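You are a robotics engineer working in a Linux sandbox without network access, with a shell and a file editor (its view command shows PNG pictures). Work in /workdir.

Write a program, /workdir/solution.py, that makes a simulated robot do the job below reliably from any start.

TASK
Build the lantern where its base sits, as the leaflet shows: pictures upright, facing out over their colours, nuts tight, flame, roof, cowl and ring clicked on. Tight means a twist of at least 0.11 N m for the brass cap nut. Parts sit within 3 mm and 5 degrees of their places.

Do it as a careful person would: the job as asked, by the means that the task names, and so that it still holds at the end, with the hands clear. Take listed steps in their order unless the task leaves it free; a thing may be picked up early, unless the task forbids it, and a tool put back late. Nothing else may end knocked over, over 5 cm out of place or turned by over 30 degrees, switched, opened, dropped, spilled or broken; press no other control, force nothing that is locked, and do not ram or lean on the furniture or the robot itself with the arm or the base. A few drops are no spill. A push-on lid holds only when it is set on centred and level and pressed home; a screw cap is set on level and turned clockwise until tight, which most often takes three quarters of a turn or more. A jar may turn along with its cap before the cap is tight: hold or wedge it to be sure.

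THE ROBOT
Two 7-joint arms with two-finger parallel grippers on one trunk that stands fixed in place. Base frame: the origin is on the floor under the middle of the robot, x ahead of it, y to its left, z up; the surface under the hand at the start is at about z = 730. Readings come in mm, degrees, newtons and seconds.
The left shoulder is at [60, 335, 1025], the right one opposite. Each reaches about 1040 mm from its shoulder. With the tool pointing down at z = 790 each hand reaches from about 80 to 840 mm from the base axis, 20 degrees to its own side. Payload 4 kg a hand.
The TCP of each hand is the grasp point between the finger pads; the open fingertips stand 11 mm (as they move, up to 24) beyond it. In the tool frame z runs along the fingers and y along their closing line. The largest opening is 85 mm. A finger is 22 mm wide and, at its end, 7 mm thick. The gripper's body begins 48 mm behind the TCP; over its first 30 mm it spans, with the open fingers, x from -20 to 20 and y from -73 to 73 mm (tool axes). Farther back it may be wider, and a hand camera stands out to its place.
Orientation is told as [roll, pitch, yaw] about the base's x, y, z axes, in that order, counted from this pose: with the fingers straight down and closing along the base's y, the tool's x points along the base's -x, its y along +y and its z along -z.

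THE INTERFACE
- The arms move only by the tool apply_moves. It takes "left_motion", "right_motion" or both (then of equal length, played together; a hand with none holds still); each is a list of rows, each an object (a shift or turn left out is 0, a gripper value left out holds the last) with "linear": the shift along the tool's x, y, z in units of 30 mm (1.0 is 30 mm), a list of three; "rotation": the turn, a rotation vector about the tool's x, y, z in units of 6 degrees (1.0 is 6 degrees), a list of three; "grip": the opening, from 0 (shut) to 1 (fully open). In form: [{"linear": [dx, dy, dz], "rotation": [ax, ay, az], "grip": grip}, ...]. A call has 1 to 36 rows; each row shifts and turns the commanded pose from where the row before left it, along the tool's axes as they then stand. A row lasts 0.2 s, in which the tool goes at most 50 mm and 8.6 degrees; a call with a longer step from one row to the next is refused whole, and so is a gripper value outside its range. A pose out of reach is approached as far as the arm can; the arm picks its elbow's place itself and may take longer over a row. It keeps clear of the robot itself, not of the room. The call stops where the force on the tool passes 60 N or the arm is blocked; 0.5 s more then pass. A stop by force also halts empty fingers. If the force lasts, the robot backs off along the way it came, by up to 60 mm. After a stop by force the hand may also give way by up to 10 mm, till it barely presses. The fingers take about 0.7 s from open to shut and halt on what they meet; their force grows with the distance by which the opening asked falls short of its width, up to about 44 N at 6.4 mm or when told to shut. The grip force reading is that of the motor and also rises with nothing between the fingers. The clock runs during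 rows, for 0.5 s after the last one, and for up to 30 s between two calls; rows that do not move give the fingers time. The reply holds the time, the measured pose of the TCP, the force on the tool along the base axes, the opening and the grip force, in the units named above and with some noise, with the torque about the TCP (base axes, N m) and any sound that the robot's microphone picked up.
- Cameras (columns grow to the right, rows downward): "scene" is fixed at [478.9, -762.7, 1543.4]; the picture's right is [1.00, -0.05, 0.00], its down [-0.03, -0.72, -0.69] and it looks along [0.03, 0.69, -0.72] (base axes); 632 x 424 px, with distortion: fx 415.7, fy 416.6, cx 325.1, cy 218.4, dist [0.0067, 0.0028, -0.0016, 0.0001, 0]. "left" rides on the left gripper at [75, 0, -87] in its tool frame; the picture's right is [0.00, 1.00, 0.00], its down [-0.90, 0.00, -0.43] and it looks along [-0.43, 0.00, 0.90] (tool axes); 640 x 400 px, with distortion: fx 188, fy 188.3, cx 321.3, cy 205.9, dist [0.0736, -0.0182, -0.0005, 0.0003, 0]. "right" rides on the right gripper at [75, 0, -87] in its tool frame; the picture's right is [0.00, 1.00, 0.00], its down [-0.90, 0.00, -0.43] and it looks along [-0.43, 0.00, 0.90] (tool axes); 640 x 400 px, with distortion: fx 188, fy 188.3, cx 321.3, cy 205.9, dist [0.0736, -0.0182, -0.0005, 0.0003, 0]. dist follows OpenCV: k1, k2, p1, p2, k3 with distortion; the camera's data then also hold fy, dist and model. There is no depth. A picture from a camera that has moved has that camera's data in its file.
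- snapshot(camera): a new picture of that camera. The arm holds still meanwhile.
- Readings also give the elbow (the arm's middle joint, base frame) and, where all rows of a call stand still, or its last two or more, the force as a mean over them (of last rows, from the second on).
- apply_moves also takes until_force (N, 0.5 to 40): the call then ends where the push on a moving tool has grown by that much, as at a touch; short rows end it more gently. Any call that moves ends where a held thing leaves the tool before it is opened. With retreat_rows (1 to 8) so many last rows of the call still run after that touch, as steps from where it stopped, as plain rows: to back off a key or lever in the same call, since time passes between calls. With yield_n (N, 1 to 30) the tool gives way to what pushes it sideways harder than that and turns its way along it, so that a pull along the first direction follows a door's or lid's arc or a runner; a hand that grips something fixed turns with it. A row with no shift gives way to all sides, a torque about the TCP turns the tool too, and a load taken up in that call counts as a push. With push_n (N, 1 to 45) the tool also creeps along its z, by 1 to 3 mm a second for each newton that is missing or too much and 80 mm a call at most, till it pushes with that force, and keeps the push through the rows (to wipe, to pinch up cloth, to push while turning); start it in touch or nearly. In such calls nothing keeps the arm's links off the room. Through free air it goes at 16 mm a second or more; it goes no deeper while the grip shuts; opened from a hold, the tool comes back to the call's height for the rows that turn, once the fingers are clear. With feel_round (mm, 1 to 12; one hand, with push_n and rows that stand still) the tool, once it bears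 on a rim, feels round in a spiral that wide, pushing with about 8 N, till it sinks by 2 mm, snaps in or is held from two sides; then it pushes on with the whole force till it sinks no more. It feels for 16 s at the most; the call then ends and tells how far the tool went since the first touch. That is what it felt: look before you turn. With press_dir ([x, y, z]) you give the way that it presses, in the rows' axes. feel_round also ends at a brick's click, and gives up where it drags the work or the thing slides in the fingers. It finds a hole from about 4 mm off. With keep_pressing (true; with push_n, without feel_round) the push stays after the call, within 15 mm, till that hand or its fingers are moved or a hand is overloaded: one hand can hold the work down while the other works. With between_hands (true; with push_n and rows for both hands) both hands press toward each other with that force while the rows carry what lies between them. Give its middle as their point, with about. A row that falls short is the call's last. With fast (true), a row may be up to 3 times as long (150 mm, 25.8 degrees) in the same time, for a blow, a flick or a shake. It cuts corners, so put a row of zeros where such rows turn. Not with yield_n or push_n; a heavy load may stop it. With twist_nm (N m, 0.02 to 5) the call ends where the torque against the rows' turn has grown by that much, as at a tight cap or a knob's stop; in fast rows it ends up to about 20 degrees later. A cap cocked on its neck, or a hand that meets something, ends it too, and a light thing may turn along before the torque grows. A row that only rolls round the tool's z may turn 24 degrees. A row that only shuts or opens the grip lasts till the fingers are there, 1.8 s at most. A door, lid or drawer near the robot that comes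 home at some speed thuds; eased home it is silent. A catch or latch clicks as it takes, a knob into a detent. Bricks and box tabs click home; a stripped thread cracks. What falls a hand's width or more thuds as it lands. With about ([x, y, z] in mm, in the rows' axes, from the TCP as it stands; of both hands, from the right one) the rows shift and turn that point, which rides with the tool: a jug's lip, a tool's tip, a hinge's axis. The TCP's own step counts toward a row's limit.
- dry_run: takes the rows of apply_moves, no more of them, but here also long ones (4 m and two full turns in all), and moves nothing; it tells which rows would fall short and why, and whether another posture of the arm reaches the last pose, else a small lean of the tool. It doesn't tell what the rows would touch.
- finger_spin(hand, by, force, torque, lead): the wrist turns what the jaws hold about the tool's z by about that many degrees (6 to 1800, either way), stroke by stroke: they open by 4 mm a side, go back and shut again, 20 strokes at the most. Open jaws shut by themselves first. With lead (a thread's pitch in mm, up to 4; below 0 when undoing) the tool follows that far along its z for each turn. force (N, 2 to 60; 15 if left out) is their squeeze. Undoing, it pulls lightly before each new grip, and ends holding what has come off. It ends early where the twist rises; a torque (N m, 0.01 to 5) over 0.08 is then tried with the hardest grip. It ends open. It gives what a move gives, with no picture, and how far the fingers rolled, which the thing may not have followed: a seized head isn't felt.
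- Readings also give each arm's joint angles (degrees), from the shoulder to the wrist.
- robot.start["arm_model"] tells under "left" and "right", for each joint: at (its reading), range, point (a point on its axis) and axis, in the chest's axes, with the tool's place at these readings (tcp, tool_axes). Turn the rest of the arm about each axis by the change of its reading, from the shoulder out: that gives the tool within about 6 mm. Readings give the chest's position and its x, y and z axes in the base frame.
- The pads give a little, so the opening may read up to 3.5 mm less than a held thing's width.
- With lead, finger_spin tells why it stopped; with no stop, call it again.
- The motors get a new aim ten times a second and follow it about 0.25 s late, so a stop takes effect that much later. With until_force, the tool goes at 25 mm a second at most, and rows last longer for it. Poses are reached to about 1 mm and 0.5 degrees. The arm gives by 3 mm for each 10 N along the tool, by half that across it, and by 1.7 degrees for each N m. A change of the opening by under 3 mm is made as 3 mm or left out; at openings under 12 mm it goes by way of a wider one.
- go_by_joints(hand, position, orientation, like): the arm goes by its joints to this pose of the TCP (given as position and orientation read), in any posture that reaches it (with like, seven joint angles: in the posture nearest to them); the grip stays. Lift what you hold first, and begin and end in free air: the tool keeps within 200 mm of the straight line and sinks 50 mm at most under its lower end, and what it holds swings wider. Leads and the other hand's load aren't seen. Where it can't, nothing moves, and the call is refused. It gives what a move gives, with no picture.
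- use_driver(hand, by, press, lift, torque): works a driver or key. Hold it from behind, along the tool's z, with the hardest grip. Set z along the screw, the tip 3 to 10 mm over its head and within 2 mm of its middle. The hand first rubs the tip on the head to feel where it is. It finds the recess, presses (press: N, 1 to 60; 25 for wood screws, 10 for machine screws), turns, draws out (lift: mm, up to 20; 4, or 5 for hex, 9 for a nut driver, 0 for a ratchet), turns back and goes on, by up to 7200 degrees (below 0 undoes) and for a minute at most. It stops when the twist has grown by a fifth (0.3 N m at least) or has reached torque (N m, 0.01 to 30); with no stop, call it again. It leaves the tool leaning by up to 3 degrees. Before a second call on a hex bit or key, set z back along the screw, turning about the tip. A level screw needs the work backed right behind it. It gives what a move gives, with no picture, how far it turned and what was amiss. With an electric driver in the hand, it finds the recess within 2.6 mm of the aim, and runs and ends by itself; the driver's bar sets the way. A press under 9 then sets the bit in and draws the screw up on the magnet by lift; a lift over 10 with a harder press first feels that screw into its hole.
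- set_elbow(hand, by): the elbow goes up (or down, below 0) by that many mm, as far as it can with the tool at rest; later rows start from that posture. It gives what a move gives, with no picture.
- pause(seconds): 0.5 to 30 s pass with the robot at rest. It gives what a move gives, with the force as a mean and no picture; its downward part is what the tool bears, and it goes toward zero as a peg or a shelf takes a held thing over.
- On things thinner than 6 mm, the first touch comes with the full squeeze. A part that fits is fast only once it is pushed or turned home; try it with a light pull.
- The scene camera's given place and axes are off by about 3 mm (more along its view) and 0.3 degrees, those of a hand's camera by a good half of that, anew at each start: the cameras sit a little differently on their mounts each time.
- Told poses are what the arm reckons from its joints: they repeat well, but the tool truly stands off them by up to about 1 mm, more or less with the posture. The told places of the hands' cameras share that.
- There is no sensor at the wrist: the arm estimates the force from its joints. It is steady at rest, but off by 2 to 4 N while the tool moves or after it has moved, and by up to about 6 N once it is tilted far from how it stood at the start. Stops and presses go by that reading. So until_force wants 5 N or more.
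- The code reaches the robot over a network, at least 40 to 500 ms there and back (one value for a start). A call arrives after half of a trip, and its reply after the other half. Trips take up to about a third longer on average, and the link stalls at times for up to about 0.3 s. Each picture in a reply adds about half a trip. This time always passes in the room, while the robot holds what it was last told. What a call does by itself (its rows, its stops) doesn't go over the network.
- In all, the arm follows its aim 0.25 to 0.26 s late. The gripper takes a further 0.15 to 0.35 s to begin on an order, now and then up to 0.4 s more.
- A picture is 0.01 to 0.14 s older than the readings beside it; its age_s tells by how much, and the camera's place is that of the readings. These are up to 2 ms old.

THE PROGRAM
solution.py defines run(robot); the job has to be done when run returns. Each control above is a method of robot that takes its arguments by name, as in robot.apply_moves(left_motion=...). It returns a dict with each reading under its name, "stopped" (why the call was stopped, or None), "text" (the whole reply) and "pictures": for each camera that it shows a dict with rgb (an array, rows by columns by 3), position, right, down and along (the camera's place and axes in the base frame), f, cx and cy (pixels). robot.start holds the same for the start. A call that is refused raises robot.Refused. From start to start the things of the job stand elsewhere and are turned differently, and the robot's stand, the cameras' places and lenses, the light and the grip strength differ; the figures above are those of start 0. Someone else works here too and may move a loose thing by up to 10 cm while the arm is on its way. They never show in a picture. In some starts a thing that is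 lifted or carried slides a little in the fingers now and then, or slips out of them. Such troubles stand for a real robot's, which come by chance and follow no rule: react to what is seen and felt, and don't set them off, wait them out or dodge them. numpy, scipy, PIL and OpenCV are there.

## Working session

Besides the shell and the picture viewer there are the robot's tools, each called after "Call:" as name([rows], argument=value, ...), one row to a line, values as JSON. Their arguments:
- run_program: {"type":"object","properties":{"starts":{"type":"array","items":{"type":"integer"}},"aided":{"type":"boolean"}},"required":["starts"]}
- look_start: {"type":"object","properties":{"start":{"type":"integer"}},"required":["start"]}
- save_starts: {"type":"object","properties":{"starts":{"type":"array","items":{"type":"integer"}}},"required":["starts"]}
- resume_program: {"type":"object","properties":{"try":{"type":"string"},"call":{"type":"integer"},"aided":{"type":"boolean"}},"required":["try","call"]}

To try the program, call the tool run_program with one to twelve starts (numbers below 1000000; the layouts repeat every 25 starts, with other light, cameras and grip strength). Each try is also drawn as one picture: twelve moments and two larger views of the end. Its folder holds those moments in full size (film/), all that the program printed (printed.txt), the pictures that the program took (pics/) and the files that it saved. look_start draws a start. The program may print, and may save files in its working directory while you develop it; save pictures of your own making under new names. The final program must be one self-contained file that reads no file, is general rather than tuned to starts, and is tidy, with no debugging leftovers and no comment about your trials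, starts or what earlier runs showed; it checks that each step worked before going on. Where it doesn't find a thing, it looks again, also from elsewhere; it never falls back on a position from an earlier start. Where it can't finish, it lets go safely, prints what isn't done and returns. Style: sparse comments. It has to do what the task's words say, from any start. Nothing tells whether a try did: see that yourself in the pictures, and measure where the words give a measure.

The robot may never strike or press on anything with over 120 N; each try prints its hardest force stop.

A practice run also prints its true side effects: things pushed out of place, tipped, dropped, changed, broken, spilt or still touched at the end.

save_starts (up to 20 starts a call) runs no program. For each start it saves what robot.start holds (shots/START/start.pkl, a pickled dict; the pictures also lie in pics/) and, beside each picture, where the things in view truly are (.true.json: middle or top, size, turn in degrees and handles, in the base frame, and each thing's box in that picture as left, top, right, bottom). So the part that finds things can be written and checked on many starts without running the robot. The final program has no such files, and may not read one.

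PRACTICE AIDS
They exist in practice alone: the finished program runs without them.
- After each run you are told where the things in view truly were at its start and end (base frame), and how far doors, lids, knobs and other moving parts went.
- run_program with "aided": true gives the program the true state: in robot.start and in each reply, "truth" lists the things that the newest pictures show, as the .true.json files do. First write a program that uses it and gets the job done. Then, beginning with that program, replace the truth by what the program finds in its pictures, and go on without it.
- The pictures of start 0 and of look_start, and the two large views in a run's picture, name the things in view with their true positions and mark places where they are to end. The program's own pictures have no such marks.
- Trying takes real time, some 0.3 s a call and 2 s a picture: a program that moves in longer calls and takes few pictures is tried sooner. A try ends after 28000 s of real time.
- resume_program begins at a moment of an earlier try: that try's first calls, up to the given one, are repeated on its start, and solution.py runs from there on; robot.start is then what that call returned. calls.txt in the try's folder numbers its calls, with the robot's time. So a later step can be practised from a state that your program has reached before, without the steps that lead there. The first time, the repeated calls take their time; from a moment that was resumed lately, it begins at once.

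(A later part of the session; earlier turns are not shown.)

```bash
cd /workdir && cat src/e_*.py
```

```text
# ---------------------------------------------------------------- finding things

PAPER_TINT = (0, 0.07, 0)
FACE = carry(turn(90 * X), plane((-42, 4), (42, 112), 4, -1.8).reshape(-1, 3))


def ramp(values, low, high):
    return np.clip((values - low) / (high - low), 0, 1)


def likeness(colour, tint):
    """How much each pixel looks like a colour, from its tint against the board's grey."""
    red, yellow, light = np.moveaxis(tint, -1, 0)
    return {'brass': lambda: ramp(yellow, 0.3, 0.6) * ramp(yellow - 1.3 * red, 0, 0.15),
            'copper': lambda: ramp(red, 0.3, 0.45) * ramp(yellow, 0.1, 0.3) * ramp(1.5 * red - yellow, 0, 0.15),
            'cream': lambda: (2 * ramp(yellow + 0.3 * red + 0.15 * np.clip(light, -0.5, 0.2), 0, 0.2)
                              * ramp(-yellow, -0.55, -0.35)),
            'wood': lambda: ramp(yellow, 0.15, 0.3) * ramp(red, 0.1, 0.2),
            'teal': lambda: ramp(-red, 0.15, 0.4) * ramp(-np.abs(yellow), -0.35, -0.2),
            'blue': lambda: ramp(-yellow, 0.1, 0.35) * ramp(-red, -0.3, -0.1),
            'magenta': lambda: ramp(red, 0.2, 0.5) * ramp(-yellow, 0, 0.25),
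            'green': lambda: ramp(-red, 0.05, 0.25) * ramp(yellow, 0.15, 0.35),
            'orange': lambda: ramp(red, 0.15, 0.35) * ramp(yellow, 0.45, 0.7)}[colour]().astype(np.float32)


def correlate(image, template):
    return cv2.matchTemplate(image, template, cv2.TM_CCORR)


def peak(scores):
    return np.unravel_index(np.argmax(scores), scores.shape)


def find_base(views, height):
    """Rough pose of the base from the four coloured marks round its teal top, or None."""
    step, best = 3.0, (0.4, None)
    grid = plane((300, -650), (1000, 650), step, height)
    around = plane((-84, -84), (84, 84), step, 0)
    for view in views:
        tint, seen = sample(view.tint, view.project(grid)), view.shows(grid)
        if seen.sum() < 2000:
            continue
        tint -= np.median(tint[seen], 0)
        layers = [likeness(colour, tint) * seen for colour in MARKS + ('teal',)]
        for yaw in range(0, 360, 3):
            areas = [(np.abs(local(turn(yaw * Z) @ quarter, around) - 66 * X) < (5, 30, 1)).all(2) for quarter in QUARTERS]
            areas.append(norm(around, axis=2) < 56)
            scores = sum(correlate(layer, np.float32(area / area.sum())) for layer, area in zip(layers, areas)) / 5
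            scores *= 1 if view.arm else 0.7
            if scores.max() > best[0]:
                best = scores.max(), shift(grid[peak(scores)] + (84, 84, 0)) @ turn(yaw * Z)
    return best[1]


class Patch:
    """A view laid flat on a level grid, without the pixels that known things explain."""

    def __init__(self, view, grid, known):
        self.view, self.grid, self.step = view, grid, grid[0, 1, 0] - grid[0, 0, 0]
        pixels = view.project(grid)
        self.tint = sample(view.tint, pixels) - np.float32(view.arm.grey)
        self.valid = np.float32(sample(view.free * (1 - view.silhouette(known, 1)), pixels) > 0.99)
        self.grain = grain(self.tint) * self.valid[..., None]

    def flatten(self, points):
        eye, origin = self.view.eye, self.grid[0, 0]
        flat = eye + (points - eye) * (origin[2] - eye[2]) / np.minimum(points[:, 2:] - eye[2], -1)
        return (flat - origin)[:, :2] / self.step

    def contrast(self, colour, inside, band):
        """For each shift: the colour inside an outline less that round it, and the share of it in sight."""
        layer = likeness(colour, self.tint) * self.valid
        shares = [correlate(self.valid, area / (area.sum() + 1)) for area in (inside, band)]
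        means = [correlate(layer, area / (area.sum() + 1)) / (share + 0.02) for area, share in zip((inside, band), shares)]
        share = np.maximum(shares[0] * shares[1], 0)
        return np.tanh(means[0] - means[1]) * share, share

    def match(self, kind, pose, play):
        """How well the part at this pose explains the patch, for each shift by up to `play` cells."""
        size = np.subtract(self.valid.shape, 2 * play)
        whole, inside = (fill([self.flatten(carry(pose, hull)) - play for hull in shape.hulls], size)
                         for shape in (kind, kind.coloured))
        contrast, share = self.contrast(kind.colour, inside, cv2.dilate(whole, None, iterations=3) - whole)
        points, tangents = visible_edges(self.view, kind, pose)
        cells = self.flatten(carry(pose, points))
        columns, rows = np.clip(np.round(cells - play), 0, size[::-1] - 1).astype(int).T
        template = np.zeros((*size, 2), np.float32)
        template[rows, columns] = doubled(unit(self.flatten(carry(pose, points + tangents)) - cells))
        edges = correlate(self.grain, template) / (norm(template, axis=2).sum() + 15)
        return contrast + 2 * edges * np.sqrt(share), share


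def disc(radius, size):
    return np.float32(norm(plane((-size, -size), (size, size), 1, 0), axis=2) <= radius)


def pooled(results):
    scores, shares = np.sum(results, 0)
    return scores / (shares + 0.25)


class Scene:
    """What is known to stand where."""

    def __init__(self, site):
        self.site = site
        self.stands = [Part('stand', shape, pose, 2 * shape.half[2], stand=pose)
                       for shape, poses in [(RACK, RACKS), (PEG, PEGS)] for pose in site @ poses]
        self.jig = [Thing(shape, site) for shape in JIG] + self.stands
        self.parts = leaflet(site)
        self.depth = BOARD_HIGH[0] + 30

    def known(self, without=None, near=None, within=0):
        things = [thing for thing in self.jig + self.parts if thing is not without and thing.pose is not None]
        return [t for t in things if near is None or norm(t.centre - near) < within + t.shape.radius]

    def floor(self, points, grow=0):
        (x, y, _), height = np.moveaxis(local(self.site, points), -1, 0), TABLE
        for top in FLOORS:
            over = (abs(x - top.centre[0]) < top.half[0] + grow) & (abs(y - top.centre[1]) < top.half[1] + grow)
            height = np.where(over, top.centre[2] + top.half[2], height)
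        return self.site[2, 3] + height

    def laid(self, kind, attitude, spot, floor=None):
        """Pose of a part with its middle over the spot, lowered till it touches."""
        pose = shift(spot) @ attitude @ shift(-kind.coloured.centre)
        points = carry(pose, kind.points)
        return shift(np.max((self.floor(points) if floor is None else floor) - points[:, 2]) * Z) @ pose

    def shelves(self, part):
        """The things that a part which has been handled may have come to lie on."""
        return [thing for thing in self.known(part) if thing.shape in (BASE, FRAME) and part.origin is not None]

    def sightings(self, part, views, count):
        """Spots where the views agree on a blob of the part's colour and size."""
        kind, step, found = part.shape, 3.0, []
        radius = kind.foot / step
        size = int(radius) + 7
        hole = disc(0.6 * radius, size) * (kind is FRAME)
        inside, band = disc(0.8 * radius, size) - hole, disc(size, size) - disc(1.2 * radius + 1, size) + hole
        areas = [(self.site[:3, 3] + (-15, -60, height), (275, 560), None) for height in (TABLE, BOARD)]
        areas += [(np.r_[shelf.centre[:2], shelf.top], 70 + step * size, shelf) for shelf in self.shelves(part)]
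        for middle, half, shelf in areas:
            grid = plane(middle[:2] - half, middle[:2] + half, step, middle[2] + min(kind.foot, 12))
            scores = pooled([Patch(view, grid, self.known(shelf)).contrast(kind.colour, inside, band) for view in views])
            tops = (scores == cv2.dilate(scores, np.ones((7, 7)))) & (scores > 0.12)
            found += zip(scores[tops], grid[size:-size, size:-size][tops])
        spots = []
        for _, spot in sorted(found, key=lambda sighting: -sighting[0]):
            if all(norm((spot - other)[:2]) > 15 for other in spots):
                spots.append(spot)
        return spots[:count]

    def recognise(self, part, views, spot, thorough=False):
        """Best score and pose for the part lying about at the spot; if thorough, it may lean on something."""
        kind, step = part.shape, 0.8 if part.shape is NUT else 1.3
        floors = set(self.floor(join(circle(share * kind.radius + 3, spot) for share in (0.5, 1))[0]))
        beneath = [shelf for shelf in self.shelves(part)
                   if np.abs(local(shelf.pose, spot)[:2]).max() < 72 and 0 < spot[2] - shelf.top < 50]
        floors = {round(height, 1) for height in [*floors, *(shelf.top for shelf in beneath)]}
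        play = int(max(20, kind.radius - kind.foot) / step)
        stances = list(itertools.product(kind.tilts, floors)) + [(tilt, None) for tilt in range(22, 170, 22) if thorough]
        if norm((spot - part.seat[:3, 3])[:2]) < 10:
            stances += [(0, pose[2, 3]) for pose in (part.seat, part.pose) if pose is not None]
        half = step * (play + int(1.7 * kind.radius / step) + 6)
        known, grid = self.known(part, spot, 250), plane(spot[:2] - half, spot[:2] + half, step, spot[2])
        screens = [thing for thing in known if all(thing.top > shelf.top + 1 for shelf in beneath)]
        patches = [Patch(view, grid, screens) for view in views]
        guesses = []
        for tilt, floor in stances:
            tried = []
            for yaw in range(0, 360 if tilt % 180 else 360 // kind.folds, 24 if not floor else 15 if kind.radius < 30 else 8):
                pose = self.laid(kind, turn(yaw * Z) @ turn(tilt * X), spot, floor)
                scores = pooled([patch.match(kind, pose, play) for patch in patches])
                row, column = np.subtract(peak(scores), play)
                tried.append((scores.max(), bool(floor), shift(step * column, step * row, 0) @ pose))
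            guesses += [b for a, b, c in zip(tried[-1:] + tried, tried, tried[1:] + tried) if b[0] >= max(a[0], c[0])]
        results = []
        for _, resting, pose in sorted(guesses, key=lambda guess: -guess[0] - 0.15 * guess[1])[:10 if thorough else 4]:
            for steady in {resting, len(floors) == 1 and not thorough}:
                spread = (3, 3, 0.4, 0.7, 0.7, 10) if steady else (3, 3, 3, 10, 10, 10)
                refined = pose
                for reach in (3, 1.5) if steady else (4, 3, 1.5):
                    refined, support = fit(kind, refined, views, spread, reach, others=known)
                score = pooled([patch.match(kind, refined, 1) for patch in patches]).max()
                overturned = refined[2, 2] < -0.7 and kind in (CUP, BODY)
                corners = carry(refined, kind.corners)
                buried = np.max(self.floor(corners, -2) - corners[:, 2]) > 4 and apart(refined, part.seat)[0] > 8
                results.append((score / 4 + support / 2 + 0.03 * steady - 0.15 * (overturned or buried), refined))
        return max(results, key=lambda result: result[0])

    def trace(self, part, views, within):
        """Best score and pose for a box-shaped part that leans or lies anyhow near its last known pose."""
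        kind, known, found = part.shape, self.known(part, part.centre, 350), [(part.pose, np.inf)]
        edges = Box(-kind.half, kind.half, shift(kind.centre), 2 * np.sqrt(kind.half)).contour(None)
        padded = Shape(Box(-kind.half - 5, kind.half + 5, shift(kind.centre)))
        twins = [Thing(padded, thing.pose) for thing in known if thing.shape is kind]
        for edge in straight_edges(views, part.centre, within + 50, self.site[2, 3] + np.arange(TABLE - 2, 150, 1.5)):
            poses = poses_along(kind, *edge)
            corners = carry_all(poses, kind.corners)
            lowest, middles = np.min(corners[..., 2] - self.floor(corners, -2), 1), corners.mean(1)
            possible = (lowest > -4) & (lowest < 40) & (norm((middles - part.centre)[:, :2], axis=1) < within)
            for twin in twins:
                possible &= padded.distance(local(twin.pose, middles)) > 2
            scores = sum(view.agreement(*edges, poses[possible]) for view in views)
            found += heapq.nlargest(8, zip(poses[possible], scores), key=lambda entry: entry[1])
        poses = shortlist(kind, *map(np.array, zip(*found)), 30, 6)
        for _ in range(3):
            best, support = best_fit(kind, [(pose, (3, 3, 3, 5, 5, 5), 0) for pose in poses], views, known + twins)
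            best = self.orient(part, best, views) if part.mark else best
            poses = [best @ shift(z * Z) @ turn(roll * Z) for z in (-10, -5, 0, 5, 10) for roll in (-25, 0, 25)]
        return support, best

    def orient(self, panel, pose, views):
        """Of the poses that give a panel this outline, the one that its picture and its last known pose bear out."""
        known = self.known(panel, carry(pose, PANEL.centre), 200)

        def worth(option):
            points, total = carry(option, FACE), -apart(option, panel.pose)[1]
            for view in views:
                facing, shown = unit(local(option, view.eye) - PANEL.centre)[1], unscreened(view, points, known)
                ink = likeness(panel.mark, sample(view.tint, view.project(points)) - view.arm.grey - PAPER_TINT)
                total += 30 * facing * np.sum(ink[shown] - 0.05)
                if panel.mark == 'green' and facing > 0.3:  # only the leaf is broader at its foot
                    total += 20 * np.sum((ink * np.sign(PANEL.centre - FACE)[:, 2])[shown & shown[::-1]])
            return total
        return max(combined([pose], QUARTERS[::2], PANEL_SIDES[::2]), key=worth)

    def examine(self, part, views):
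        """Best score and pose for a part near its last known pose, with as much effort as that takes."""
        score, pose = (0, None) if part.shape is PANEL else self.recognise(part, views, part.spot)
        if score > 0.62:
            return score, pose
        if part.shape in BOXES:
            return max((score - 0.12, pose), self.trace(part, views, 60), key=lambda result: result[0])
        return self.recognise(part, views, carry(pose, part.shape.coloured.centre) if score > 0.35 else part.spot, True)

    def clearest(self, views, spot, count):
        probes, known = circle(14, spot, 9)[0], self.known(None, spot, 250)

        def worth(view):
            unhidden = view.shows(probes) & (sample(view.silhouette(known, 0), view.project(probes)) < 0.5)
            return np.mean(unhidden) ** 2 / norm(view.eye - spot)
        return sorted(views, key=worth)[-count:]

    def discover(self, parts, views):
        """Gives the parts, all of one kind and unplaced, the likeliest poses that the views offer."""
        kind, results = parts[0].shape, []

        def free(spot, poses):
            return all(norm((carry(pose, kind.centre) - spot)[:2]) > kind.radius + 3 for pose in poses)

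        for spot in self.sightings(parts[0], views, len(parts) + 7):
            certain = [pose for score, pose in results if score > 0.6]
            if len(certain) < len(parts) and free(spot, certain):
                results.append(self.recognise(parts[0], self.clearest(views, spot, 3), spot))
        chosen = []
        for score, pose in sorted(results, key=lambda result: -result[0]):
            if score > 0.42 and free(carry(pose, kind.centre), chosen):
                chosen.append(pose)
        for part, pose in zip(parts, chosen):
            part.pose = pose
            self.depth = max(self.depth, local(self.site, part.centre)[0] + kind.radius + 20)

    def sort_panels(self, views):
        """Tells by their colours which panel stands in which rack and which way it faces, and whether that is plain."""
        panels = [part for part in self.parts if part.mark]
        screens = [Thing(PANEL, rack) for rack in RACKS]
        face, evidence = FACE[FACE[:, 2] > 22], {}
        for (index, rack), flip in itertools.product(enumerate(RACKS), QUARTERS[::2]):
            points, tints = carry(self.site @ rack @ flip, face), [np.zeros((200, 3))]
            for view in views:
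                eye, flat = local(self.site, view.eye), local(self.site, points)
                if unit(local(rack @ flip, eye) - PANEL.centre)[1] > 0.2:
                    shown = view.shows(points) & ~np.any([screen.hides(eye, flat, -0.1) for screen in screens], 0)
                    tints.append(sample(view.tint, view.project(points))[shown] - view.arm.grey - PAPER_TINT)
            for panel in panels:
                amount = likeness(panel.mark, np.vstack(tints)).mean()
                if amount >= evidence.get((panel, index), (0,))[0]:
                    evidence[panel, index] = amount, self.site @ rack @ flip
        order = max(itertools.permutations(range(4)), key=lambda order: sum(evidence[k][0] for k in zip(panels, order)))
        for panel, index in zip(panels, order):
            amount, panel.pose = evidence[panel, index]
            panel.certain = amount > 0.012
        return all(panel.certain for panel in panels)

    def anchor(self, view, mates, screens):
        """Takes the arm's small error out of a view, by the base, its rods and the mates."""
        screens = [thing for thing in screens if thing.shape is not BASE]
        edges = []
        for (points, tangents), response in (BASE_BORDERS, ridges), (BASE_EDGES, steps):
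            shown = unscreened(view, carry(self.site, points), screens)
            edges.append((self.site, points[shown], tangents[shown], response))
        for thing in mates + [thing for thing in self.jig if thing.shape in RODS]:
            others = [screen for screen in screens if screen is not thing]
            edges.append((thing.pose, *visible_edges(view, thing.shape, thing.pose, others), steps))
        tracks = [(view, carry(pose, points), tangents @ pose[:3, :3].T, response, view.scale(carry(pose, points.mean(0))),
                   lambda values, points: view.project(points - values))
                  for pose, points, tangents, response in edges if len(points) > 5]
        view.offset = solve_edges(tracks, [0.6] * 3, [2.5, 2, 1.5, 1, 1], 60)[0]
```

```bash
cd /workdir && cat src/f_*.py src/g_*.py
```

```text
# ---------------------------------------------------------------- an arm

UPPER_ARM, FOREARM, WRIST = 420.8, 314.4, 309.5


class Mishap(Exception):
    """A step went wrong in a way that another try may mend."""


class Slipped(Mishap):
    """The held part has left the fingers."""


class NoWay(Mishap):
    """Things stand in every path to a pose."""


class Lost(Exception):
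    """The job cannot be finished."""


def tool_pose(position, yaw, lean=0):
    """Fingers down with the camera looking along `yaw`; a positive lean brings the camera on top."""
    return shift(position) @ turn(yaw * Z) @ turn(lean * Y) @ DOWN


def raised(pose, height):
    return shift(height * Z) @ pose


def withdrawn(tool, distance):
    """The tool pose moved up as steeply as the plane of its pads allows."""
    return shift(distance * unit(Z - tool[2, 1] * tool[:3, 1])) @ tool


def straight(a, b, step):
    """Poses from a, left out, to b."""
    count = max(1, int(np.ceil(np.divide(apart(a, b), (step, 8.4)).max())))
    move, spin = b[:3, 3] - a[:3, 3], rotation_vector(inverse(a) @ b)
    return [shift(move * k / count) @ a @ turn(spin * k / count) for k in range(1, count + 1)]


def rows_through(poses):
    return [{'linear': list(local(a, b[:3, 3]) / 30), 'rotation': list(rotation_vector(inverse(a) @ b) / 6)}
            for a, b in zip(poses, poses[1:])]


class Arm:
    def __init__(self, robot, side):
        self.robot, self.side, self.reply = robot, side, robot.start
        in_chest = self.reply['arm_model'][side]['point'][1]
        self.shoulder = np.dot(in_chest, self.reply['chest axes']) + self.reply['chest position']
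        self.sign = np.sign(in_chest[1])
        self.bias, self.mount, self.grey = np.zeros(3), np.eye(4), np.zeros(3)
        self.aim = self.pose
        self.part = self.hold = self.width = None
        self.sounds = ''

    @property
    def pose(self):
        pose = shift(self.reply[self.side + '_position'] + self.bias)
        pose[:3, :3] = Rotation.from_euler('xyz', self.reply[self.side + '_orientation'], degrees=True).as_matrix()
        return pose @ DOWN

    @property
    def gap(self):
        return float(np.clip(self.reply[self.side + '_finger_gap'], 0, FULL_GAP))

    @property
    def force(self):
        return np.array(self.reply[self.side + '_contact_force'])

    @property
    def hand(self):
        return Thing(hand_shape(round(self.gap)), self.pose)

    @property
    def rest(self):
        return tool_pose(self.shoulder + (390, 190 * self.sign, -25), 180)

    @property
    def joints(self):
        return self.reply[self.side + '_joint angles']

    @property
    def tangled(self):
        """Whether the shoulder or the wrist has flipped out of the posture that all plans count on."""
        return self.joints[1] < 0 or abs(self.joints[2]) > 110 or abs(self.joints[4]) > 100

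    @property
    def outstretched(self):
        return self.joints[3] < 5

    def wrist(self, pose):
        return pose[..., :3, 3] - WRIST * pose[..., :3, 2]

    def elbow(self, pose):
        way = self.wrist(pose) - self.shoulder
        stretch = norm(way, axis=-1, keepdims=True)
        along, share = way / stretch, np.minimum((UPPER_ARM ** 2 - FOREARM ** 2 + stretch ** 2) / (2 * stretch), UPPER_ARM)
        return self.shoulder + share * along + np.sqrt(UPPER_ARM ** 2 - share ** 2) * unit(Z - along * along[..., 2:])

    def bones(self, pose):
        joints = [self.shoulder, self.elbow(pose), self.wrist(pose), carry(pose, -160 * Z)]
        return join(outline(joints, 40))[0]

    def posture(self, pose):
        """Stretch of the arm, bend of the wrist and roll of the hand, with the elbow up."""
        wrist = self.wrist(pose)
        forearm = unit(wrist - self.elbow(pose))
        x, y, z = np.einsum('...i,...ij->j...', forearm, pose[..., :3, :3])
        downward = np.sign(forearm[..., 2] * z - pose[..., 2, 2])
        return norm(wrist - self.shoulder, axis=-1), np.degrees(np.arccos(z)), bearing(downward * np.array([x, y]))

    def strain(self, pose):
        """Small in mid-range, 1 at the limit of the arm's joints."""
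        stretch, bend, roll = self.posture(pose)
        return np.abs([(stretch - 515) / 216, (bend - 66) / 45, roll / 156]).max(0) ** 8

    def eased(self, pose):
        """The pose, leaning towards the shoulder as far as it must to be in reach."""
        for _ in range(25):
            stretch, bend, _ = self.posture(pose)
            if stretch < 731 and bend < 112:
                break
            pose = pose @ turn(2 * unit(swing(Z, local(pose, 2 * pose[:3, 3] - self.shoulder))))
        return pose

    def aloft(self, pose):
        """The pose, moved to a height where the arm may change its posture."""
        return self.eased(raised(pose, max(self.shoulder[2] + 45 - pose[2, 3], 0)))

    def sweep(self, a, b):
        """Poses from a, left out, to b, rolling the way that the wrist can."""
        ends = []
        for pose in a, b:
            lean = swing(-Z, pose[:3, 2])
            yaw = bearing(-(turn(-lean) @ pose)[:3, 0])
            expected = self.posture(pose)[2] + bearing(self.wrist(pose) - self.shoulder) + 180
            ends.append(np.r_[pose[:3, 3], lean, expected + (yaw - expected + 180) % 360 - 180])
        change = ends[1] - ends[0]
        count = int(max(norm(change[:3]) / 34, (norm(change[3:6]) + abs(change[6])) / 8.3)) + 1
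        return [self.eased(shift(v[:3]) @ turn(v[3:6]) @ turn(v[6] * Z) @ DOWN)
                for v in np.linspace(*ends, count + 1)[1:]]

    def call(self, control, **arguments):
        try:
            self.reply = getattr(self.robot, control)(**arguments)
        except self.robot.Refused as refusal:
            raise Mishap(f'the robot refused a move: {refusal}')
        stopped = self.reply['stopped'] or ''
        self.sounds += ''.join(row for row in self.reply['text'].splitlines() if row.startswith('heard'))
        if stopped or control != 'apply_moves':
            self.aim = self.pose
        if self.part:
            self.part.pose = self.pose @ self.hold
            if 'left the tool' in stopped or self.gap < 0.5 * self.width:
                part, self.part, self.aim = self.part, None, self.pose
                raise Slipped(f'the {part.name} slipped out')
        return stopped

    def send(self, rows, **options):
        return self.call('apply_moves', **{self.side + '_motion': rows}, **options)

    def manages(self, poses):
        rows = rows_through([self.aim] + poses[:-1:1 + len(poses) // 35] + poses[-1:])
        return 'fall short' not in self.robot.dry_run(**{self.side + '_motion': rows})['text']

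    def follow(self, poses, gap=None, step=36.0, slack=18, **options):
        """Moves through the poses, setting the gap after the first; tells whether one of the options stopped it."""
        legs = [straight(a, b, step) for a, b in zip([self.aim] + poses, poses)]
        path = sum(legs, [])
        rows = rows_through([self.aim] + path)
        if gap is not None:
            rows[len(legs[0])]['grip'] = min(gap / FULL_GAP, 1.0)
        for first in range(0, len(rows), 36):
            stopped, end = self.send(rows[first:first + 36], **options), path[first:first + 36][-1]
            if stopped and options:
                return True
            if stopped or np.greater(apart(self.pose, end), (slack, 8)).any():
                self.aim = self.pose
                raise Mishap(f'the {self.side} arm was held up')
            self.aim = end
        return False

    def feel(self, pose, step, force=7):
        """Goes straight to the pose unless something bears against the hand; tells whether it got there."""
        for _ in range(20):
            before = self.pose
            if not self.follow([pose], step=step, until_force=force):
                return True
            if apart(before, self.pose)[0] < 1.2:
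                break
            step = min(step, 1.5) if apart(self.pose, pose)[0] < 30 else step
        return False

    def approach(self, pose, point=20 * Z):
        """Feels down to the pose; its last short steps average out the scatter of a point that rides with the hand."""
        self.aim = self.pose
        if not self.feel(withdrawn(pose, 4.5), 5):
            return False
        for count, height in enumerate((4.5, 3, 1.5), 1):
            miss = carry(withdrawn(pose, height), point) - carry(self.pose, point)
            if miss[2] < -2.5:
                return False
            self.follow([shift(miss / count) @ withdrawn(self.aim, -1.5)] * 2)
        self.aim = pose
        return True

    def feel_round(self):
        self.send([{}] * 2, push_n=8, press_dir=list(-self.pose[2, :3]), feel_round=3)
        self.aim = self.pose

    def bear_down(self):
        """Presses harder and harder, giving way sideways, till something snaps."""
        start, idle = self.pose, self.force
        while 'snap' not in self.sounds and self.force[2] < 50 and self.pose[2, 3] > start[2, 3] - 8:
            self.follow([shift(*0.2 * (self.force - idle)[:2], -3) @ self.aim] * 2, step=1.5, slack=70)
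        self.follow([self.pose], step=8)

    def come_to_rest(self):
        for _ in range(5):
            before = self.pose
            self.send([{}])
            if apart(before, self.pose)[0] < 0.4:
                break

    def set_gap(self, gap):
        self.send([{'grip': min(gap / FULL_GAP, 1.0)}])

    def unfold(self, pose):
        """Goes to the pose by its joints, and ends with the elbow up."""
        heading, roll = bearing(self.wrist(pose) - self.shoulder), self.posture(pose)[2]
        self.call('go_by_joints', hand=self.side, position=list(pose[:3, 3] - self.bias),
                  orientation=list(Rotation.from_matrix((pose @ DOWN)[:3, :3]).as_euler('xyz', degrees=True)),
                  like=[-heading * self.sign, 30, 0, 80, 0, 70, -roll * self.sign])

    def look(self):
        return View(self.robot.snapshot(camera=self.side)['pictures'][self.side], self)


# ---------------------------------------------------------------- planning

ROOMY, GRAZING = 14.0, -0.5
SLIDE = 15.0
BOARD_RIM = join(outline([(x, y, BOARD) for x, y in [BOARD_LOW, (BOARD_LOW[0], BOARD_HIGH[1]), BOARD_HIGH,
                                                     (BOARD_HIGH[0], BOARD_LOW[1]), BOARD_LOW]], 5))[0]
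LEAFLET_ZONE = carry(turn(-68 * Y), plane((0, -400), (320, 400), 16, 0).reshape(-1, 3)) + TABLE * Z


class Space:
    """Tells how much room a shape has among things."""

    def __init__(self, scene, things):
        self.scene, self.things = scene, things
        self.points = np.vstack([carry(thing.pose, thing.shape.points) for thing in things]
                                + [carry(scene.site, BOARD_RIM), carry(scene.site, LEAFLET_ZONE + scene.depth * X)])

    def room(self, shape, pose, over_floor=0):
        points = coordinates(pose, self.points)
        near = points[:, (np.abs(points - shape.centre[:, None]) < shape.half[:, None] + 25).all(0)].T
        corners = carry(pose, shape.corners)
        return min(shape.distance(near).min() if len(near) else 25, 25,
                   np.min(corners[:, 2] - self.scene.floor(corners)) + over_floor)

    def passage(self, gap, poses):
        """Least room for a hand on its way out into the open; its fingertips may come close to the floor."""
        least = np.inf
        for pose in poses:
            room = self.room(hand_shape(round(gap)), pose, 5)
            least = min(least, room)
            if not GRAZING <= room < 25:
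                break
        return least

    def route(self, arm, goal, gap):
        """A path that rises, crosses and sinks to the goal with room to spare; the gap changes while it crosses."""
        def least_room(poses, gaps, enough, sag=0):
            riders = [(hand_shape(g), np.eye(4), 0) for g in set(np.round(gaps))]
            riders += [(arm.part.shape, arm.hold, sag * min(arm.part.shape.half[2] / 30, 1))] if arm.part else []
            least = np.inf
            for a, b in zip(poses, poses[1:]):
                for pose in straight(a, b, 16):
                    least = min([least] + [self.room(shape, raised(pose @ at, -low)) for shape, at, low in riders])
                    if least < enough:
                        return least
            return least

        start, best = arm.aim, (0.5, None)
        heights = np.array([start[2, 3], goal[2, 3]])
        for pull, extra in itertools.product((0, 120), (None, 0, 25, 50, 80, 110, 150, 190, 240)):
            lifts = (0, 0) if extra is None else heights.max() + extra - heights
            first, last = (arm.eased(raised(pose, lift)) for pose, lift in zip((start, goal), lifts))
            across = arm.sweep(first, last)
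            if pull:
                middle = shift(-pull * X) @ across[len(across) // 2]
                across = arm.sweep(first, middle) + arm.sweep(middle, last)
            room = least_room([first] + across, (arm.gap, gap), best[0], SLIDE)
            climbs = [([start, first], [arm.gap]), ([goal, last], [gap])]
            if room > best[0] and all(least_room(*climb, GRAZING) > GRAZING for climb in climbs):
                waiting = [last] * (6 - len(across)) if abs(gap - arm.gap) > 3 else []
                best = room, [first] + across + waiting + [goal, goal]
                if room >= ROOMY:
                    break
        if best[1] is None:
            raise NoWay(f'the {arm.side} hand has no clear way')
        return best[1]

    def viewpoints(self, arm, targets, through, distance, slant, unlike=(), bother=lambda pose: 0):
        """Poses, the best first, from which the camera sees the targets at about this slant and unlike other lines."""
        middle, queue = np.mean(targets, 0), []
        for yaw, lean, inward, far in itertools.product(range(0, 360, 30), (-20, 0, 20, 40, 60, 75), (2, 22),
                                                        (1, 1.3, 1.7, 2.3)):
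            pose = tool_pose(0 * Z, yaw, lean)
            sight = carry(pose @ turn(-inward * Y), Z)
            pose = shift(middle - far * distance * sight - carry(pose, CAMERA_AT)) @ pose
            if arm.strain(pose) < 1:
                cost = arm.strain(pose) + 3 * far + abs(angle(sight, -Z) - slant) / 20 + apart(arm.aim, pose)[1] / 120
                cost += bother(pose) + sum(3 * (sight @ unit(other)) ** 4 for other in unlike)
                heapq.heappush(queue, (cost, len(queue), False, pose))
        screens = [thing for thing in self.things if thing not in through]
        while queue and queue[0][0] < np.inf:
            cost, index, checked, pose = heapq.heappop(queue)
            if checked:
                yield pose
            elif self.room(hand_shape(FULL_GAP), pose) > ROOMY + 4:
                hidden = np.any([screen.hides(carry(pose, CAMERA_AT), targets, 0) for screen in screens], 0)
                heapq.heappush(queue, (cost + 8 * hidden.mean(), index, True, pose))


@functools.lru_cache(None)
def attitude_on(pinch, stance, pitch):
    return pinch.stances[stance] @ tool_pose(np.mean(pinch.span) * Z, 0, pitch)


@functools.lru_cache(None)
def grips(kind, pinch, stance, pitch):
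    """Tool poses on the part that leave the fingers free to shut, the longest line of contact first."""
    attitude = attitude_on(pinch, stance, pitch)
    across, depth, _ = plane((-21, -15), (21, 27), 1.4, 0).reshape(-1, 3).T[..., None]
    tip = fingertip(pinch.width)
    x, _, z = np.outer(attitude[2, :3], spaced(*pinch.span, 1) - np.mean(pinch.span))
    margins = np.minimum(11 - np.abs(x - across), 16 - np.abs(depth - z - 16))
    worth = np.sum(0.7 * ramp(margins, 0, 4) + 0.3 * ramp(margins, 4, 9), 1)
    order = np.argsort(-worth)[:np.sum(worth > 3)]
    across, depth, worth = across[order], depth[order], worth[order]
    x, y, z = local(attitude, kind.points).T
    beside = np.abs(np.abs(y) - pinch.width / 2 - 12.2) < 10
    fouled = ((np.abs(x[beside] - across) < 13) & (z[beside] < depth + 2)).any(1)
    fouled |= ((np.abs(x - across) < 20) & (z < depth - tip - 44)).any(1)
    poses = np.tile(attitude, (len(worth), 1, 1))
    poses[:, :3, 3] = carry(attitude, np.c_[across, 0 * across, depth - tip])
    return poses[~fouled], worth[~fouled]


def cramp(room):
    return np.inf if room < GRAZING else (max(6 - room, 0) / 3) ** 2 + 3 * (room < 1)


def backed(pose, distance):
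    return pose @ shift(-distance * Z)


def effort(arm, tools, lift):
    """Cost of working at tool poses and leaving them, endless where the arm cannot."""
    strain = arm.strain(np.array([tools, raised(tools, lift)])).max(0)
    lean, crossing = np.arccos(np.clip(-tools[..., 2, 2], -1, 1)), np.maximum(-arm.sign * arm.wrist(tools)[..., 1], 0)
    return np.where(strain < 1, strain + 0.9 * lean ** 2 + 3 * tools[..., 2, 1] ** 2 + crossing / 150, np.inf)


class Transfer:
    """One way to take a part and bring it to a goal."""

    def __init__(self, arm, kind, grip, width, cost):
        self.arm, self.grip, self.width, self.cost = arm, grip, width, cost
        self.lifted, self.thickness = grip, width
        self.opening = self.goal = None
        if kind is PANEL:  # it swings flat against the pads as it is lifted
            pads = carry(grip, (fingertip(width) - 6) * Z)
            square = turn(swing(grip[:3, 1], np.sign(grip[1, 1]) * Y))
            self.lifted, self.thickness = shift(pads * (1, 0, 1)) @ square @ shift(-pads) @ grip, kind.pinch.width


def possible_grips(scene, arms, part, pinch, step, clear):
    """Grips whose fingertips keep off the floor here and, as `clear` tells, off what lies under the goal."""
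    tip = fingertip(pinch.width)
    tips = np.transpose([(x, side * (pinch.width / 2 + out), tip - back, 1) for x in (-11, 11) for side in (-1, 1)
                         for out, back in [(0, 0), (12, 0), (18, 8)]])
    for stance, pitch in itertools.product(range(len(pinch.stances)), range(-180, 180, step)):
        roughs = backed(part.pose @ pinch.spins @ attitude_on(pinch, stance, pitch), 15)
        handy = (np.abs(roughs[:, 2, 1]) < (1 if part.shape is PANEL else 0.55)) & (roughs[:, 2, 2] < -0.4)
        able = np.transpose([handy & (arm.strain(roughs) < 2) for arm in arms])
        for k in np.flatnonzero(able.any(1)):
            poses, worth = grips(part.shape, pinch, stance, pitch)
            on_part = np.swapaxes(pinch.spins[k] @ poses @ tips, 1, 2)[..., :3]
            corners, approach = carry(part.pose, on_part), roughs[k, :3, 2] @ part.pose[:3, :3]
            room = np.minimum(corners[..., 2] - scene.floor(corners, 2), clear(on_part, approach))
            for index, side in itertools.product(np.flatnonzero(room.min(1) > pinch.clearance)[:1], np.flatnonzero(able[k])):
                grip, lever = pinch.spins[k] @ poses[index], min(norm(pinch.stances[stance][:2, 3]), 20)
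                cost = pinch.cost + 12 / worth[index] + lever / 25 + effort(arms[side], part.pose @ grip, 25)
                cost += sum(np.less(apart(part.pose @ grip, tool), 30).all() for tool in part.tried)
                yield Transfer(arms[side], part.shape, grip, pinch.width, cost)


def plan_transfer(arms, part, goals, space, sunk=0, entry=0, step=9):
    """The easiest transfer of the part to one of the goals, lowered by `entry` to end `sunk` deep; or None."""
    upright = goals[0][2, 2] > 0.9

    def clear_at_goal(points, approach):
        if upright:
            return points[..., 2] - sunk
        up = goals[np.argmin(goals[:, 2, :3] @ approach), 2, :3]
        return points @ up - np.min(part.shape.corners @ up) - sunk

    best, goals = None, np.array(goals)
    lying = part.pose[2, 2] < 0.7 or entry == RACK_HEIGHT
    pinches = part.shape.pinches_lying if lying else [part.shape.pinch]
    transfers = [way for pinch in pinches for way in possible_grips(space.scene, arms, part, pinch, step, clear_at_goal)]
    for transfer in sorted(transfers, key=lambda option: option.cost):
        arm, tool, bound = transfer.arm, part.pose @ transfer.grip, best.cost if best else 12
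        if transfer.cost >= bound:
            break
        ends = goals @ transfer.lifted
        level = np.flatnonzero((ends[:, 2, 2] < -0.4) & (np.abs(ends[:, 2, 1]) < np.abs(ends[:, 2, 1]).min() + 0.05))
        rolls = np.abs(arm.posture(ends[level])[2] - arm.posture(tool)[2])
        options = sorted(zip(effort(arm, ends[level], entry + 15) + rolls / 500, level))
        if not options or transfer.cost + options[0][0] >= bound or space.passage(transfer.width + 8, [tool]) < GRAZING:
            continue
        way = [arm.eased(withdrawn(tool, distance)) for distance in (0, 12, 28, 45)]
        way += [arm.eased(raised(way[-1], height)) for height in range(16, 130, 16)]
        cramped, transfer.opening = min((cramp(space.passage(transfer.width + spare, way)) + cost, transfer.width + spare)
                                        for spare, cost in [(18, 0), (8, 0.5)])
        transfer.cost, taking = bound, transfer.cost + cramped
        for cost, k in options:
            if taking + cost < transfer.cost:
                way = [raised(ends[k], height) for height in np.arange(0, entry + 130, 14)]
                cost += taking + cramp(space.passage(transfer.width + 10, way)) / 4
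                if cost < transfer.cost:
                    transfer.cost, transfer.goal, best = cost, goals[k], transfer
    if step > 3 and not (best and best.cost < 5):
        return plan_transfer(arms, part, goals, space, sunk, entry, 3)
    return best


def free_spots(space, near):
    """The most open places on either half of the board, away from tall things above all."""
    spots = []
    for side in -1, 1:
        grid = carry(space.scene.site, plane((BOARD_LOW[0] + 55, 0), (30, 320), 12, BOARD).reshape(-1, 3) * (1, side, 1))
        offsets = space.points[space.points[:, 2] > grid[0, 2] + 2][::6] - grid[:, None]
        gaps = norm(offsets[..., :2], axis=2)
        worth = (4 * np.minimum(gaps.min(1), 60) + np.minimum((gaps - offsets[..., 2]).min(1), 75)
                 - norm(grid - near, axis=1) / 20)
        for _ in range(2):
            index = np.argmax(worth)
            if gaps[index].min() > 38:
                spots.append((worth[index], grid[index]))
            worth[norm(grid - grid[index], axis=1) < 60] = -np.inf
    return [spot for _, spot in sorted(spots, key=lambda spot: -spot[0])]


def plan_racking(arms, panel, space):
    """A transfer to an empty rack that leaves a toppled panel as near to upright as it can."""
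    racks = [rack for rack in space.scene.site @ RACKS if space.room(PANEL, raised(rack, 25)) > 3]
    racked = abs(panel.pose[2, 1]) < 0.2 and any(norm(local(rack, panel.centre)[:2] / (30, 8)) < 1 for rack in racks)
    options = []
    for quarters, sides in enumerate([PANEL_SIDES[:1], raised(PANEL_SIDES[1::2], -10), PANEL_SIDES[2:3]]):
        if racks and not (racked and 90 * quarters > max(angle(panel.pose[:3, 2], Z) - 45, 0)):
            if transfer := plan_transfer(arms, panel, combined(racks, QUARTERS[::2], sides), space, RACK_HEIGHT, RACK_HEIGHT):
                transfer.cost += 2 * quarters
                options.append(transfer)
    return min(options, key=lambda transfer: transfer.cost, default=None)


def plan_detour(arms, part, space):
    """A transfer to an open place: upright if that is easy, or else lying crosswise, which is easy to stand up."""
    if part.shape is PANEL:
        return plan_racking(arms, part, space)
    kind, spots, best = part.shape, free_spots(space, part.centre), None
    upright = [turn(yaw * Z) for yaw in range(0, 360, 30)]
    crosswise = [turn(yaw * Z) @ turn(tilt * X) @ repeat for yaw in (-25, 0, 25, 155, 180, 205)
                 for tilt in kind.tilts[1:2] for repeat in kind.repeats]
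    elsewhere = [spot for spot in spots if norm(spot - part.centre) > 45][:1 if part.detours else None]
    for attitudes, places, drop, bother in [(upright, spots, 0, 0), (upright, spots, 3.5, 1.2),
                                            (crosswise, elsewhere, 1.5, 4.5 + 2 * part.detours)]:
        if attitudes and places and not (best and best.cost < bother + 1):
            poses = [space.scene.laid(kind, attitude, places[0]) for attitude in attitudes]
            goals = [shift(place - places[0] + drop * Z) @ pose for place in places for pose in poses]
            if transfer := plan_transfer(arms, part, goals, space, -drop):
                transfer.cost += bother
                best = best if best and best.cost < transfer.cost else transfer
    return best
```

```bash
cd /workdir && sed -n 1,270p src/h_*.py
```

```text
# ---------------------------------------------------------------- building

TABLE_HEIGHT = 730.0
# Places of the left hand over the base, with yaw and lean; the right hand mirrors them.
CALIBRATION_TOUR = [((-10, 70, 180), 90, 10), ((-85, 10, 180), 180, 0), ((-20, 0, 180), 180, 25), ((-20, -40, 180), 270, -25)]
SURVEY_TOURS = {'left': [((-190, 110, 180), 90, 0), ((-200, 260, 180), 90, 10), ((-100, 400, 180), 120, 15),
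                         ((60, 240, 190), 180, 30), ((80, 60, 190), 180, 35)],
                'right': [((80, -130, 180), 180, 35), ((30, -450, 160), 180, 20), ((-130, -450, 160), 180, 10),
                          ((-190, -300, 160), 270, 0), ((-190, -130, 170), 270, 0)]}
SEARCH_ORDER = (FRAME, ROOF, POST, CUP, COWL, BATTERY, FLAME, BODY, RING, NUT)
SEARCH_OFFSETS = [(0, 0, 0), (50, 60, -10), (-30, -70, 0)]
RETRY_OFFSETS = [(0, 0), (0, 0), (0, 0.7), (0, -0.7), (1, 0), (-1, 0), (0, 1.4), (0, -1.4)]


class Builder:
    def __init__(self, robot):
        self.robot = robot
        self.arms = [Arm(robot, 'left'), Arm(robot, 'right')]
        self.scene = None

    def other(self, arm):
        return self.arms[arm is self.arms[0]]

    def space(self, arm, extra=()):
        return Space(self.scene, [*self.scene.known(arm.part), self.other(arm).hand, *extra])

    def move(self, arm, goal, gap=None):
        space = self.space(arm)
        path = space.route(arm, goal, gap or arm.gap)
        if not arm.manages(path):
            for roll in 0, -50, 50:
                if arm.manages(way_up := space.route(arm, arm.aloft(arm.aim @ turn(roll * Z)), arm.gap)):
                    break
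            arm.follow(way_up)
            arm.unfold(arm.aloft(goal))
            path = space.route(arm, goal, gap or arm.gap)
        arm.follow(path, gap)

    def take_station(self, arm, poses, space):
        """Moves the open hand to the first of the poses that it has a plain way to; tells whether there was one."""
        for pose in itertools.islice(poses, 15):
            with contextlib.suppress(NoWay):
                path = space.route(arm, pose, FULL_GAP)
                if arm.strain(np.array(path)).max() < 2.5 + arm.strain(path[0]) and arm.manages(path):
                    arm.follow(path, FULL_GAP)
                    return True
        return False

    def park(self, arm):
        if apart(arm.aim, arm.rest)[0] > 20:
            self.move(arm, arm.rest)
        if arm.tangled:
            arm.unfold(arm.rest)

    def call_up(self, arm):
        self.park(self.other(arm))
        if arm.tangled:
            self.park(arm)

    def look_from(self, arm, pose):
        self.move(arm, arm.eased(pose), FULL_GAP)
        return arm.look()

    # ------------------------------------------------------------ looking

    def find_site(self):
        for ahead, aside in (420, -120), (340, 40), (520, -60):
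            for arm in self.arms:
                arm.unfold(tool_pose(arm.shoulder + (ahead, aside * arm.sign, -10), 180, 15))
            views = [arm.look() for arm in self.arms]
            site = find_base(views, TABLE_HEIGHT - TABLE)
            if site is not None:
                return site
        raise Mishap('the base is not in sight')

    def calibrate(self, arm):
        self.call_up(arm)
        for rise in 0, 15, 30:
            middle = self.scene.site[:3, 3] + rise * Z
            views = [self.look_from(arm, tool_pose(middle + np.multiply(place, (1, arm.sign, 1)), yaw * arm.sign, lean))
                     for place, yaw, lean in CALIBRATION_TOUR]
            guesses = [self.scene.site, find_base(views[1:3], self.scene.site[2, 3])]
            arm.mount, site, support = max((calibrate(views, guess) for guess in guesses if guess is not None),
                                           key=lambda result: result[2])
            if support > 0.55:
                board = carry(site, plane(BOARD_LOW, BOARD_HIGH, 10, BOARD))
                arm.grey = np.median(np.vstack([sample(v.tint, v.project(board))[v.shows(board)] for v in views]), 0)
                return site, views
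        raise Mishap(f'the {arm.side} camera does not make out the base')

    def tour(self, arm, offset=0, extra=()):
        self.call_up(arm)
        views = []
        for place, yaw, lean in [*SURVEY_TOURS[arm.side], *extra]:
            pose = tool_pose(carry(self.scene.site, place) + offset, yaw, lean)
            while self.space(arm).room(hand_shape(FULL_GAP), arm.eased(pose)) < ROOMY:
                pose = shift(-10, 0, 15) @ pose
            views.append(self.look_from(arm, pose))
        return views

    def survey(self):
        """Finds the base, calibrates both cameras on it and finds the parts."""
        self.scene, views, sites = Scene(self.find_site()), [], []
        for arm in self.arms:
            site, seen = self.calibrate(arm)
            sites.append(site)
            views += seen + self.tour(arm)
        site = shift(np.mean(sites, 0)[:3, 3]) @ turn(bearing(np.mean(sites, 0)[:3, 0]) * Z)
        for arm, own in zip(self.arms, sites):
            arm.bias = site[:3, 3] - own[:3, 3]
            arm.aim = arm.pose
        self.scene = Scene(site)
        for offset in SEARCH_OFFSETS[::-1]:
            if self.scene.sort_panels(views):
                break
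            views += self.tour(self.arms[0], offset)
        else:
            raise Mishap('the pictures on the panels cannot be made out')
        self.discover(views)

    def discover(self, views, kinds=SEARCH_ORDER):
        for kind in kinds:
            missing = [part for part in self.scene.parts if part.shape is kind and part.pose is None]
            if missing:
                self.scene.discover(missing, views)

    def search(self, part):
        for offset in SEARCH_OFFSETS:
            views = []
            for arm in self.arms:
                views += self.tour(arm, offset, [((x, 50 * arm.sign, 210), 180, lean) for x, lean in [(-190, 10), (20, 30)]])
            self.discover(views)
            if part.pose is not None:
                return
        raise Lost(f'the {part.name} is nowhere in sight')

    def inspect(self, part, wary=False):
        """Pictures of a part from different sides: close ones, or wary ones from outside all that it may stand in."""
        radius, views = part.shape.radius, []
        targets = circle(60 if wary else 0.6 * radius, part.centre, 99)[0]
        zone = Thing(Shape(cylinder(170, TABLE, min(2 * radius, 125))), shift(*part.centre[:2], self.scene.site[2, 3]))
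        through, lines = [part, zone] if wary else [part], []

        def bother(pose):
            repeated = any(angle(part.centre - carry(pose, CAMERA_AT), line) < 15 for line in lines)
            return np.inf if repeated else 0 if wary else edgewise(part, pose) / 2

        for arm in sorted(self.arms, key=lambda arm: norm(arm.shoulder - part.centre)):
            for slant in (45, 45, 10)[len(views):]:
                self.call_up(arm)
                space = self.space(arm, through[1:])
                poses = space.viewpoints(arm, targets, through, (170 if wary else 100) + radius, slant, lines, bother)
                if not self.take_station(arm, poses, space):
                    break
                views.append(arm.look())
                lines.append(part.centre - views[-1].eye)
        if not views:
            raise Mishap(f'no camera gets near the {part.name}')
        return views

    def track_down(self, part):
        """Looks for a part round where it was last known to be, and then everywhere."""
        if part.pose is not None:
            views = self.inspect(part, wary=True)
            score, pose = self.scene.trace(part, views, 190) if part.shape in BOXES else (0, None)
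            if score < 0.47 and part.shape is not PANEL:
                score, pose = self.scene.recognise(part, views, part.spot)
                part.pose = pose if score > 0.6 else None
                self.discover(views, [part.shape])
            else:
                part.pose = pose
        if part.pose is None:
            self.search(part)

    def locate(self, part):
        """Makes sure of a loose part's pose, searching for it if it is not where it was."""
        for _ in range(3):
            sought = part.astray or part.pose is None
            if sought:
                self.track_down(part)
            score, pose = self.scene.examine(part, self.inspect(part))
            part.astray = score < 0.42
            if not part.astray:
                part.pose = max(pose @ part.shape.flips, key=lambda pose: pose[2, 2])
                part.inspected = True
                return
            if sought and part.shape is not PANEL:
                part.pose = None
        raise Mishap(f'the {part.name} cannot be made out')

    def sight(self, arm, helper):
        """Measures the held part and its mates in the same pictures; returns its seat as the mates truly stand."""
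        arm.come_to_rest()
        part, views = arm.part, [hand.look() for hand in (arm, helper) if hand]
        things = self.scene.known(None, part.seat[:3, 3], 200) + [Thing(finger_shape(round(arm.gap)), arm.pose)]
        for view in views:
            self.scene.anchor(view, part.mates, things)
        for mate in part.mates:
            mate.pose = fit(mate.shape, mate.seat, views, (0.8, 0.8, 0.4, 0.5, 0.5, 2.5), 2.5,
                            others=[thing for thing in things if thing is not mate])[0]
        tool, others = shift(views[0].offset) @ arm.pose, [thing for thing in things if thing is not part]
        pads = shift(carry(tool, (fingertip(arm.gap) - 10) * Z)) @ turn((bearing(tool[:3, 1]) - 90) * Z)
        arm.hold = inverse(tool) @ fit_held(part.shape, tool @ arm.hold, views, others, pads)
        part.pose = arm.pose @ arm.hold
        return shift(-views[0].offset) @ true_seat(part)

    # ------------------------------------------------------------ handling

    def plan(self, part, things=None):
        """A transfer of the part straight to its seat, or None."""
        if part.pose[2, 2] < 0.8:
            return None
        space = Space(self.scene, things or self.scene.known(part))
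        goals = [part.seat @ repeat for repeat in part.shape.repeats]
        return plan_transfer(self.arms, part, goals, space, part.sunk, part.entry)

    def pick(self, part, transfer):
        arm, kind = transfer.arm, part.shape
        part.tried.append(part.pose @ transfer.grip)
        self.call_up(arm)
        ready = arm.eased(withdrawn(part.pose @ transfer.grip, 45))
        self.move(arm, ready, transfer.opening)
        view, others, part.certain = arm.look(), self.scene.known(part, part.centre, 150), False
        if len(visible_edges(view, kind, part.pose, others)[0]) > 30:
            pose, support = fit(kind, part.pose, [view], (2, 2, 0.2, 0.5, 0.5, 3), 3.5, others=others)
            if support < 0.2:
                raise Mishap(f'the {part.name} has moved')
            part.pose = pose
        part.origin, tool = part.pose, part.pose @ transfer.grip
        arm.follow([withdrawn(tool, 28)], step=10)
        if not self.take_hold(arm, tool, transfer.thickness, transfer.width - transfer.thickness):
            arm.set_gap(transfer.opening)
            arm.follow([ready], step=15)
            raise Mishap(f'the fingers missed the {part.name}')
        missed = local(arm.pose, tool[:3, 3]) * (1, 0, 1)
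        arm.part, arm.hold = part, shift(missed) @ inverse(transfer.lifted)
        self.lift(arm)

    def take_hold(self, arm, tool, width, skew=0):
        """Feels down to the tool pose and shuts the fingers; tells whether they hold something of this width."""
        arm.width = width
        if not arm.approach(tool):
            return False
        arm.set_gap(0)
        return abs(arm.gap - width - skew) < min(3.2, width / 2) + skew

    def lift(self, arm):
        """Draws the held part straight up, clear of its stand or its seat."""
        part, tool = arm.part, arm.aim
        across, up = np.split(local(part.seat, part.pose[:3, 3]), [2])
        height = max(part.entry + 5 - up[0], 5) if norm(across) < 10 else 25
        if norm(across) < 10 and not arm.feel(raised(tool, height), 5, 12):
            raise Mishap(f'the {part.name} is stuck')
        way, space = [raised(tool, height), arm.eased(raised(tool, height + 20))], self.space(arm)
        while len(way) < 10 and space.room(part.shape, way[-1] @ arm.hold) < 2:
            way.append(arm.eased(raised(way[-1], 15)))
        arm.follow(way, step=12)

    def release(self, arm):
        way, gap = [arm.eased(withdrawn(arm.aim, height)) for height in (20, 45)], arm.width + 10
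        if arm.part and Space(self.scene, [arm.part]).passage(gap, way) < 1:
            gap += 22
        arm.part = None
        arm.set_gap(gap)
        arm.follow(way, step=12)

    def put_down(self, arm, goal):
        part, tool = arm.part, goal @ inverse(arm.hold)
```

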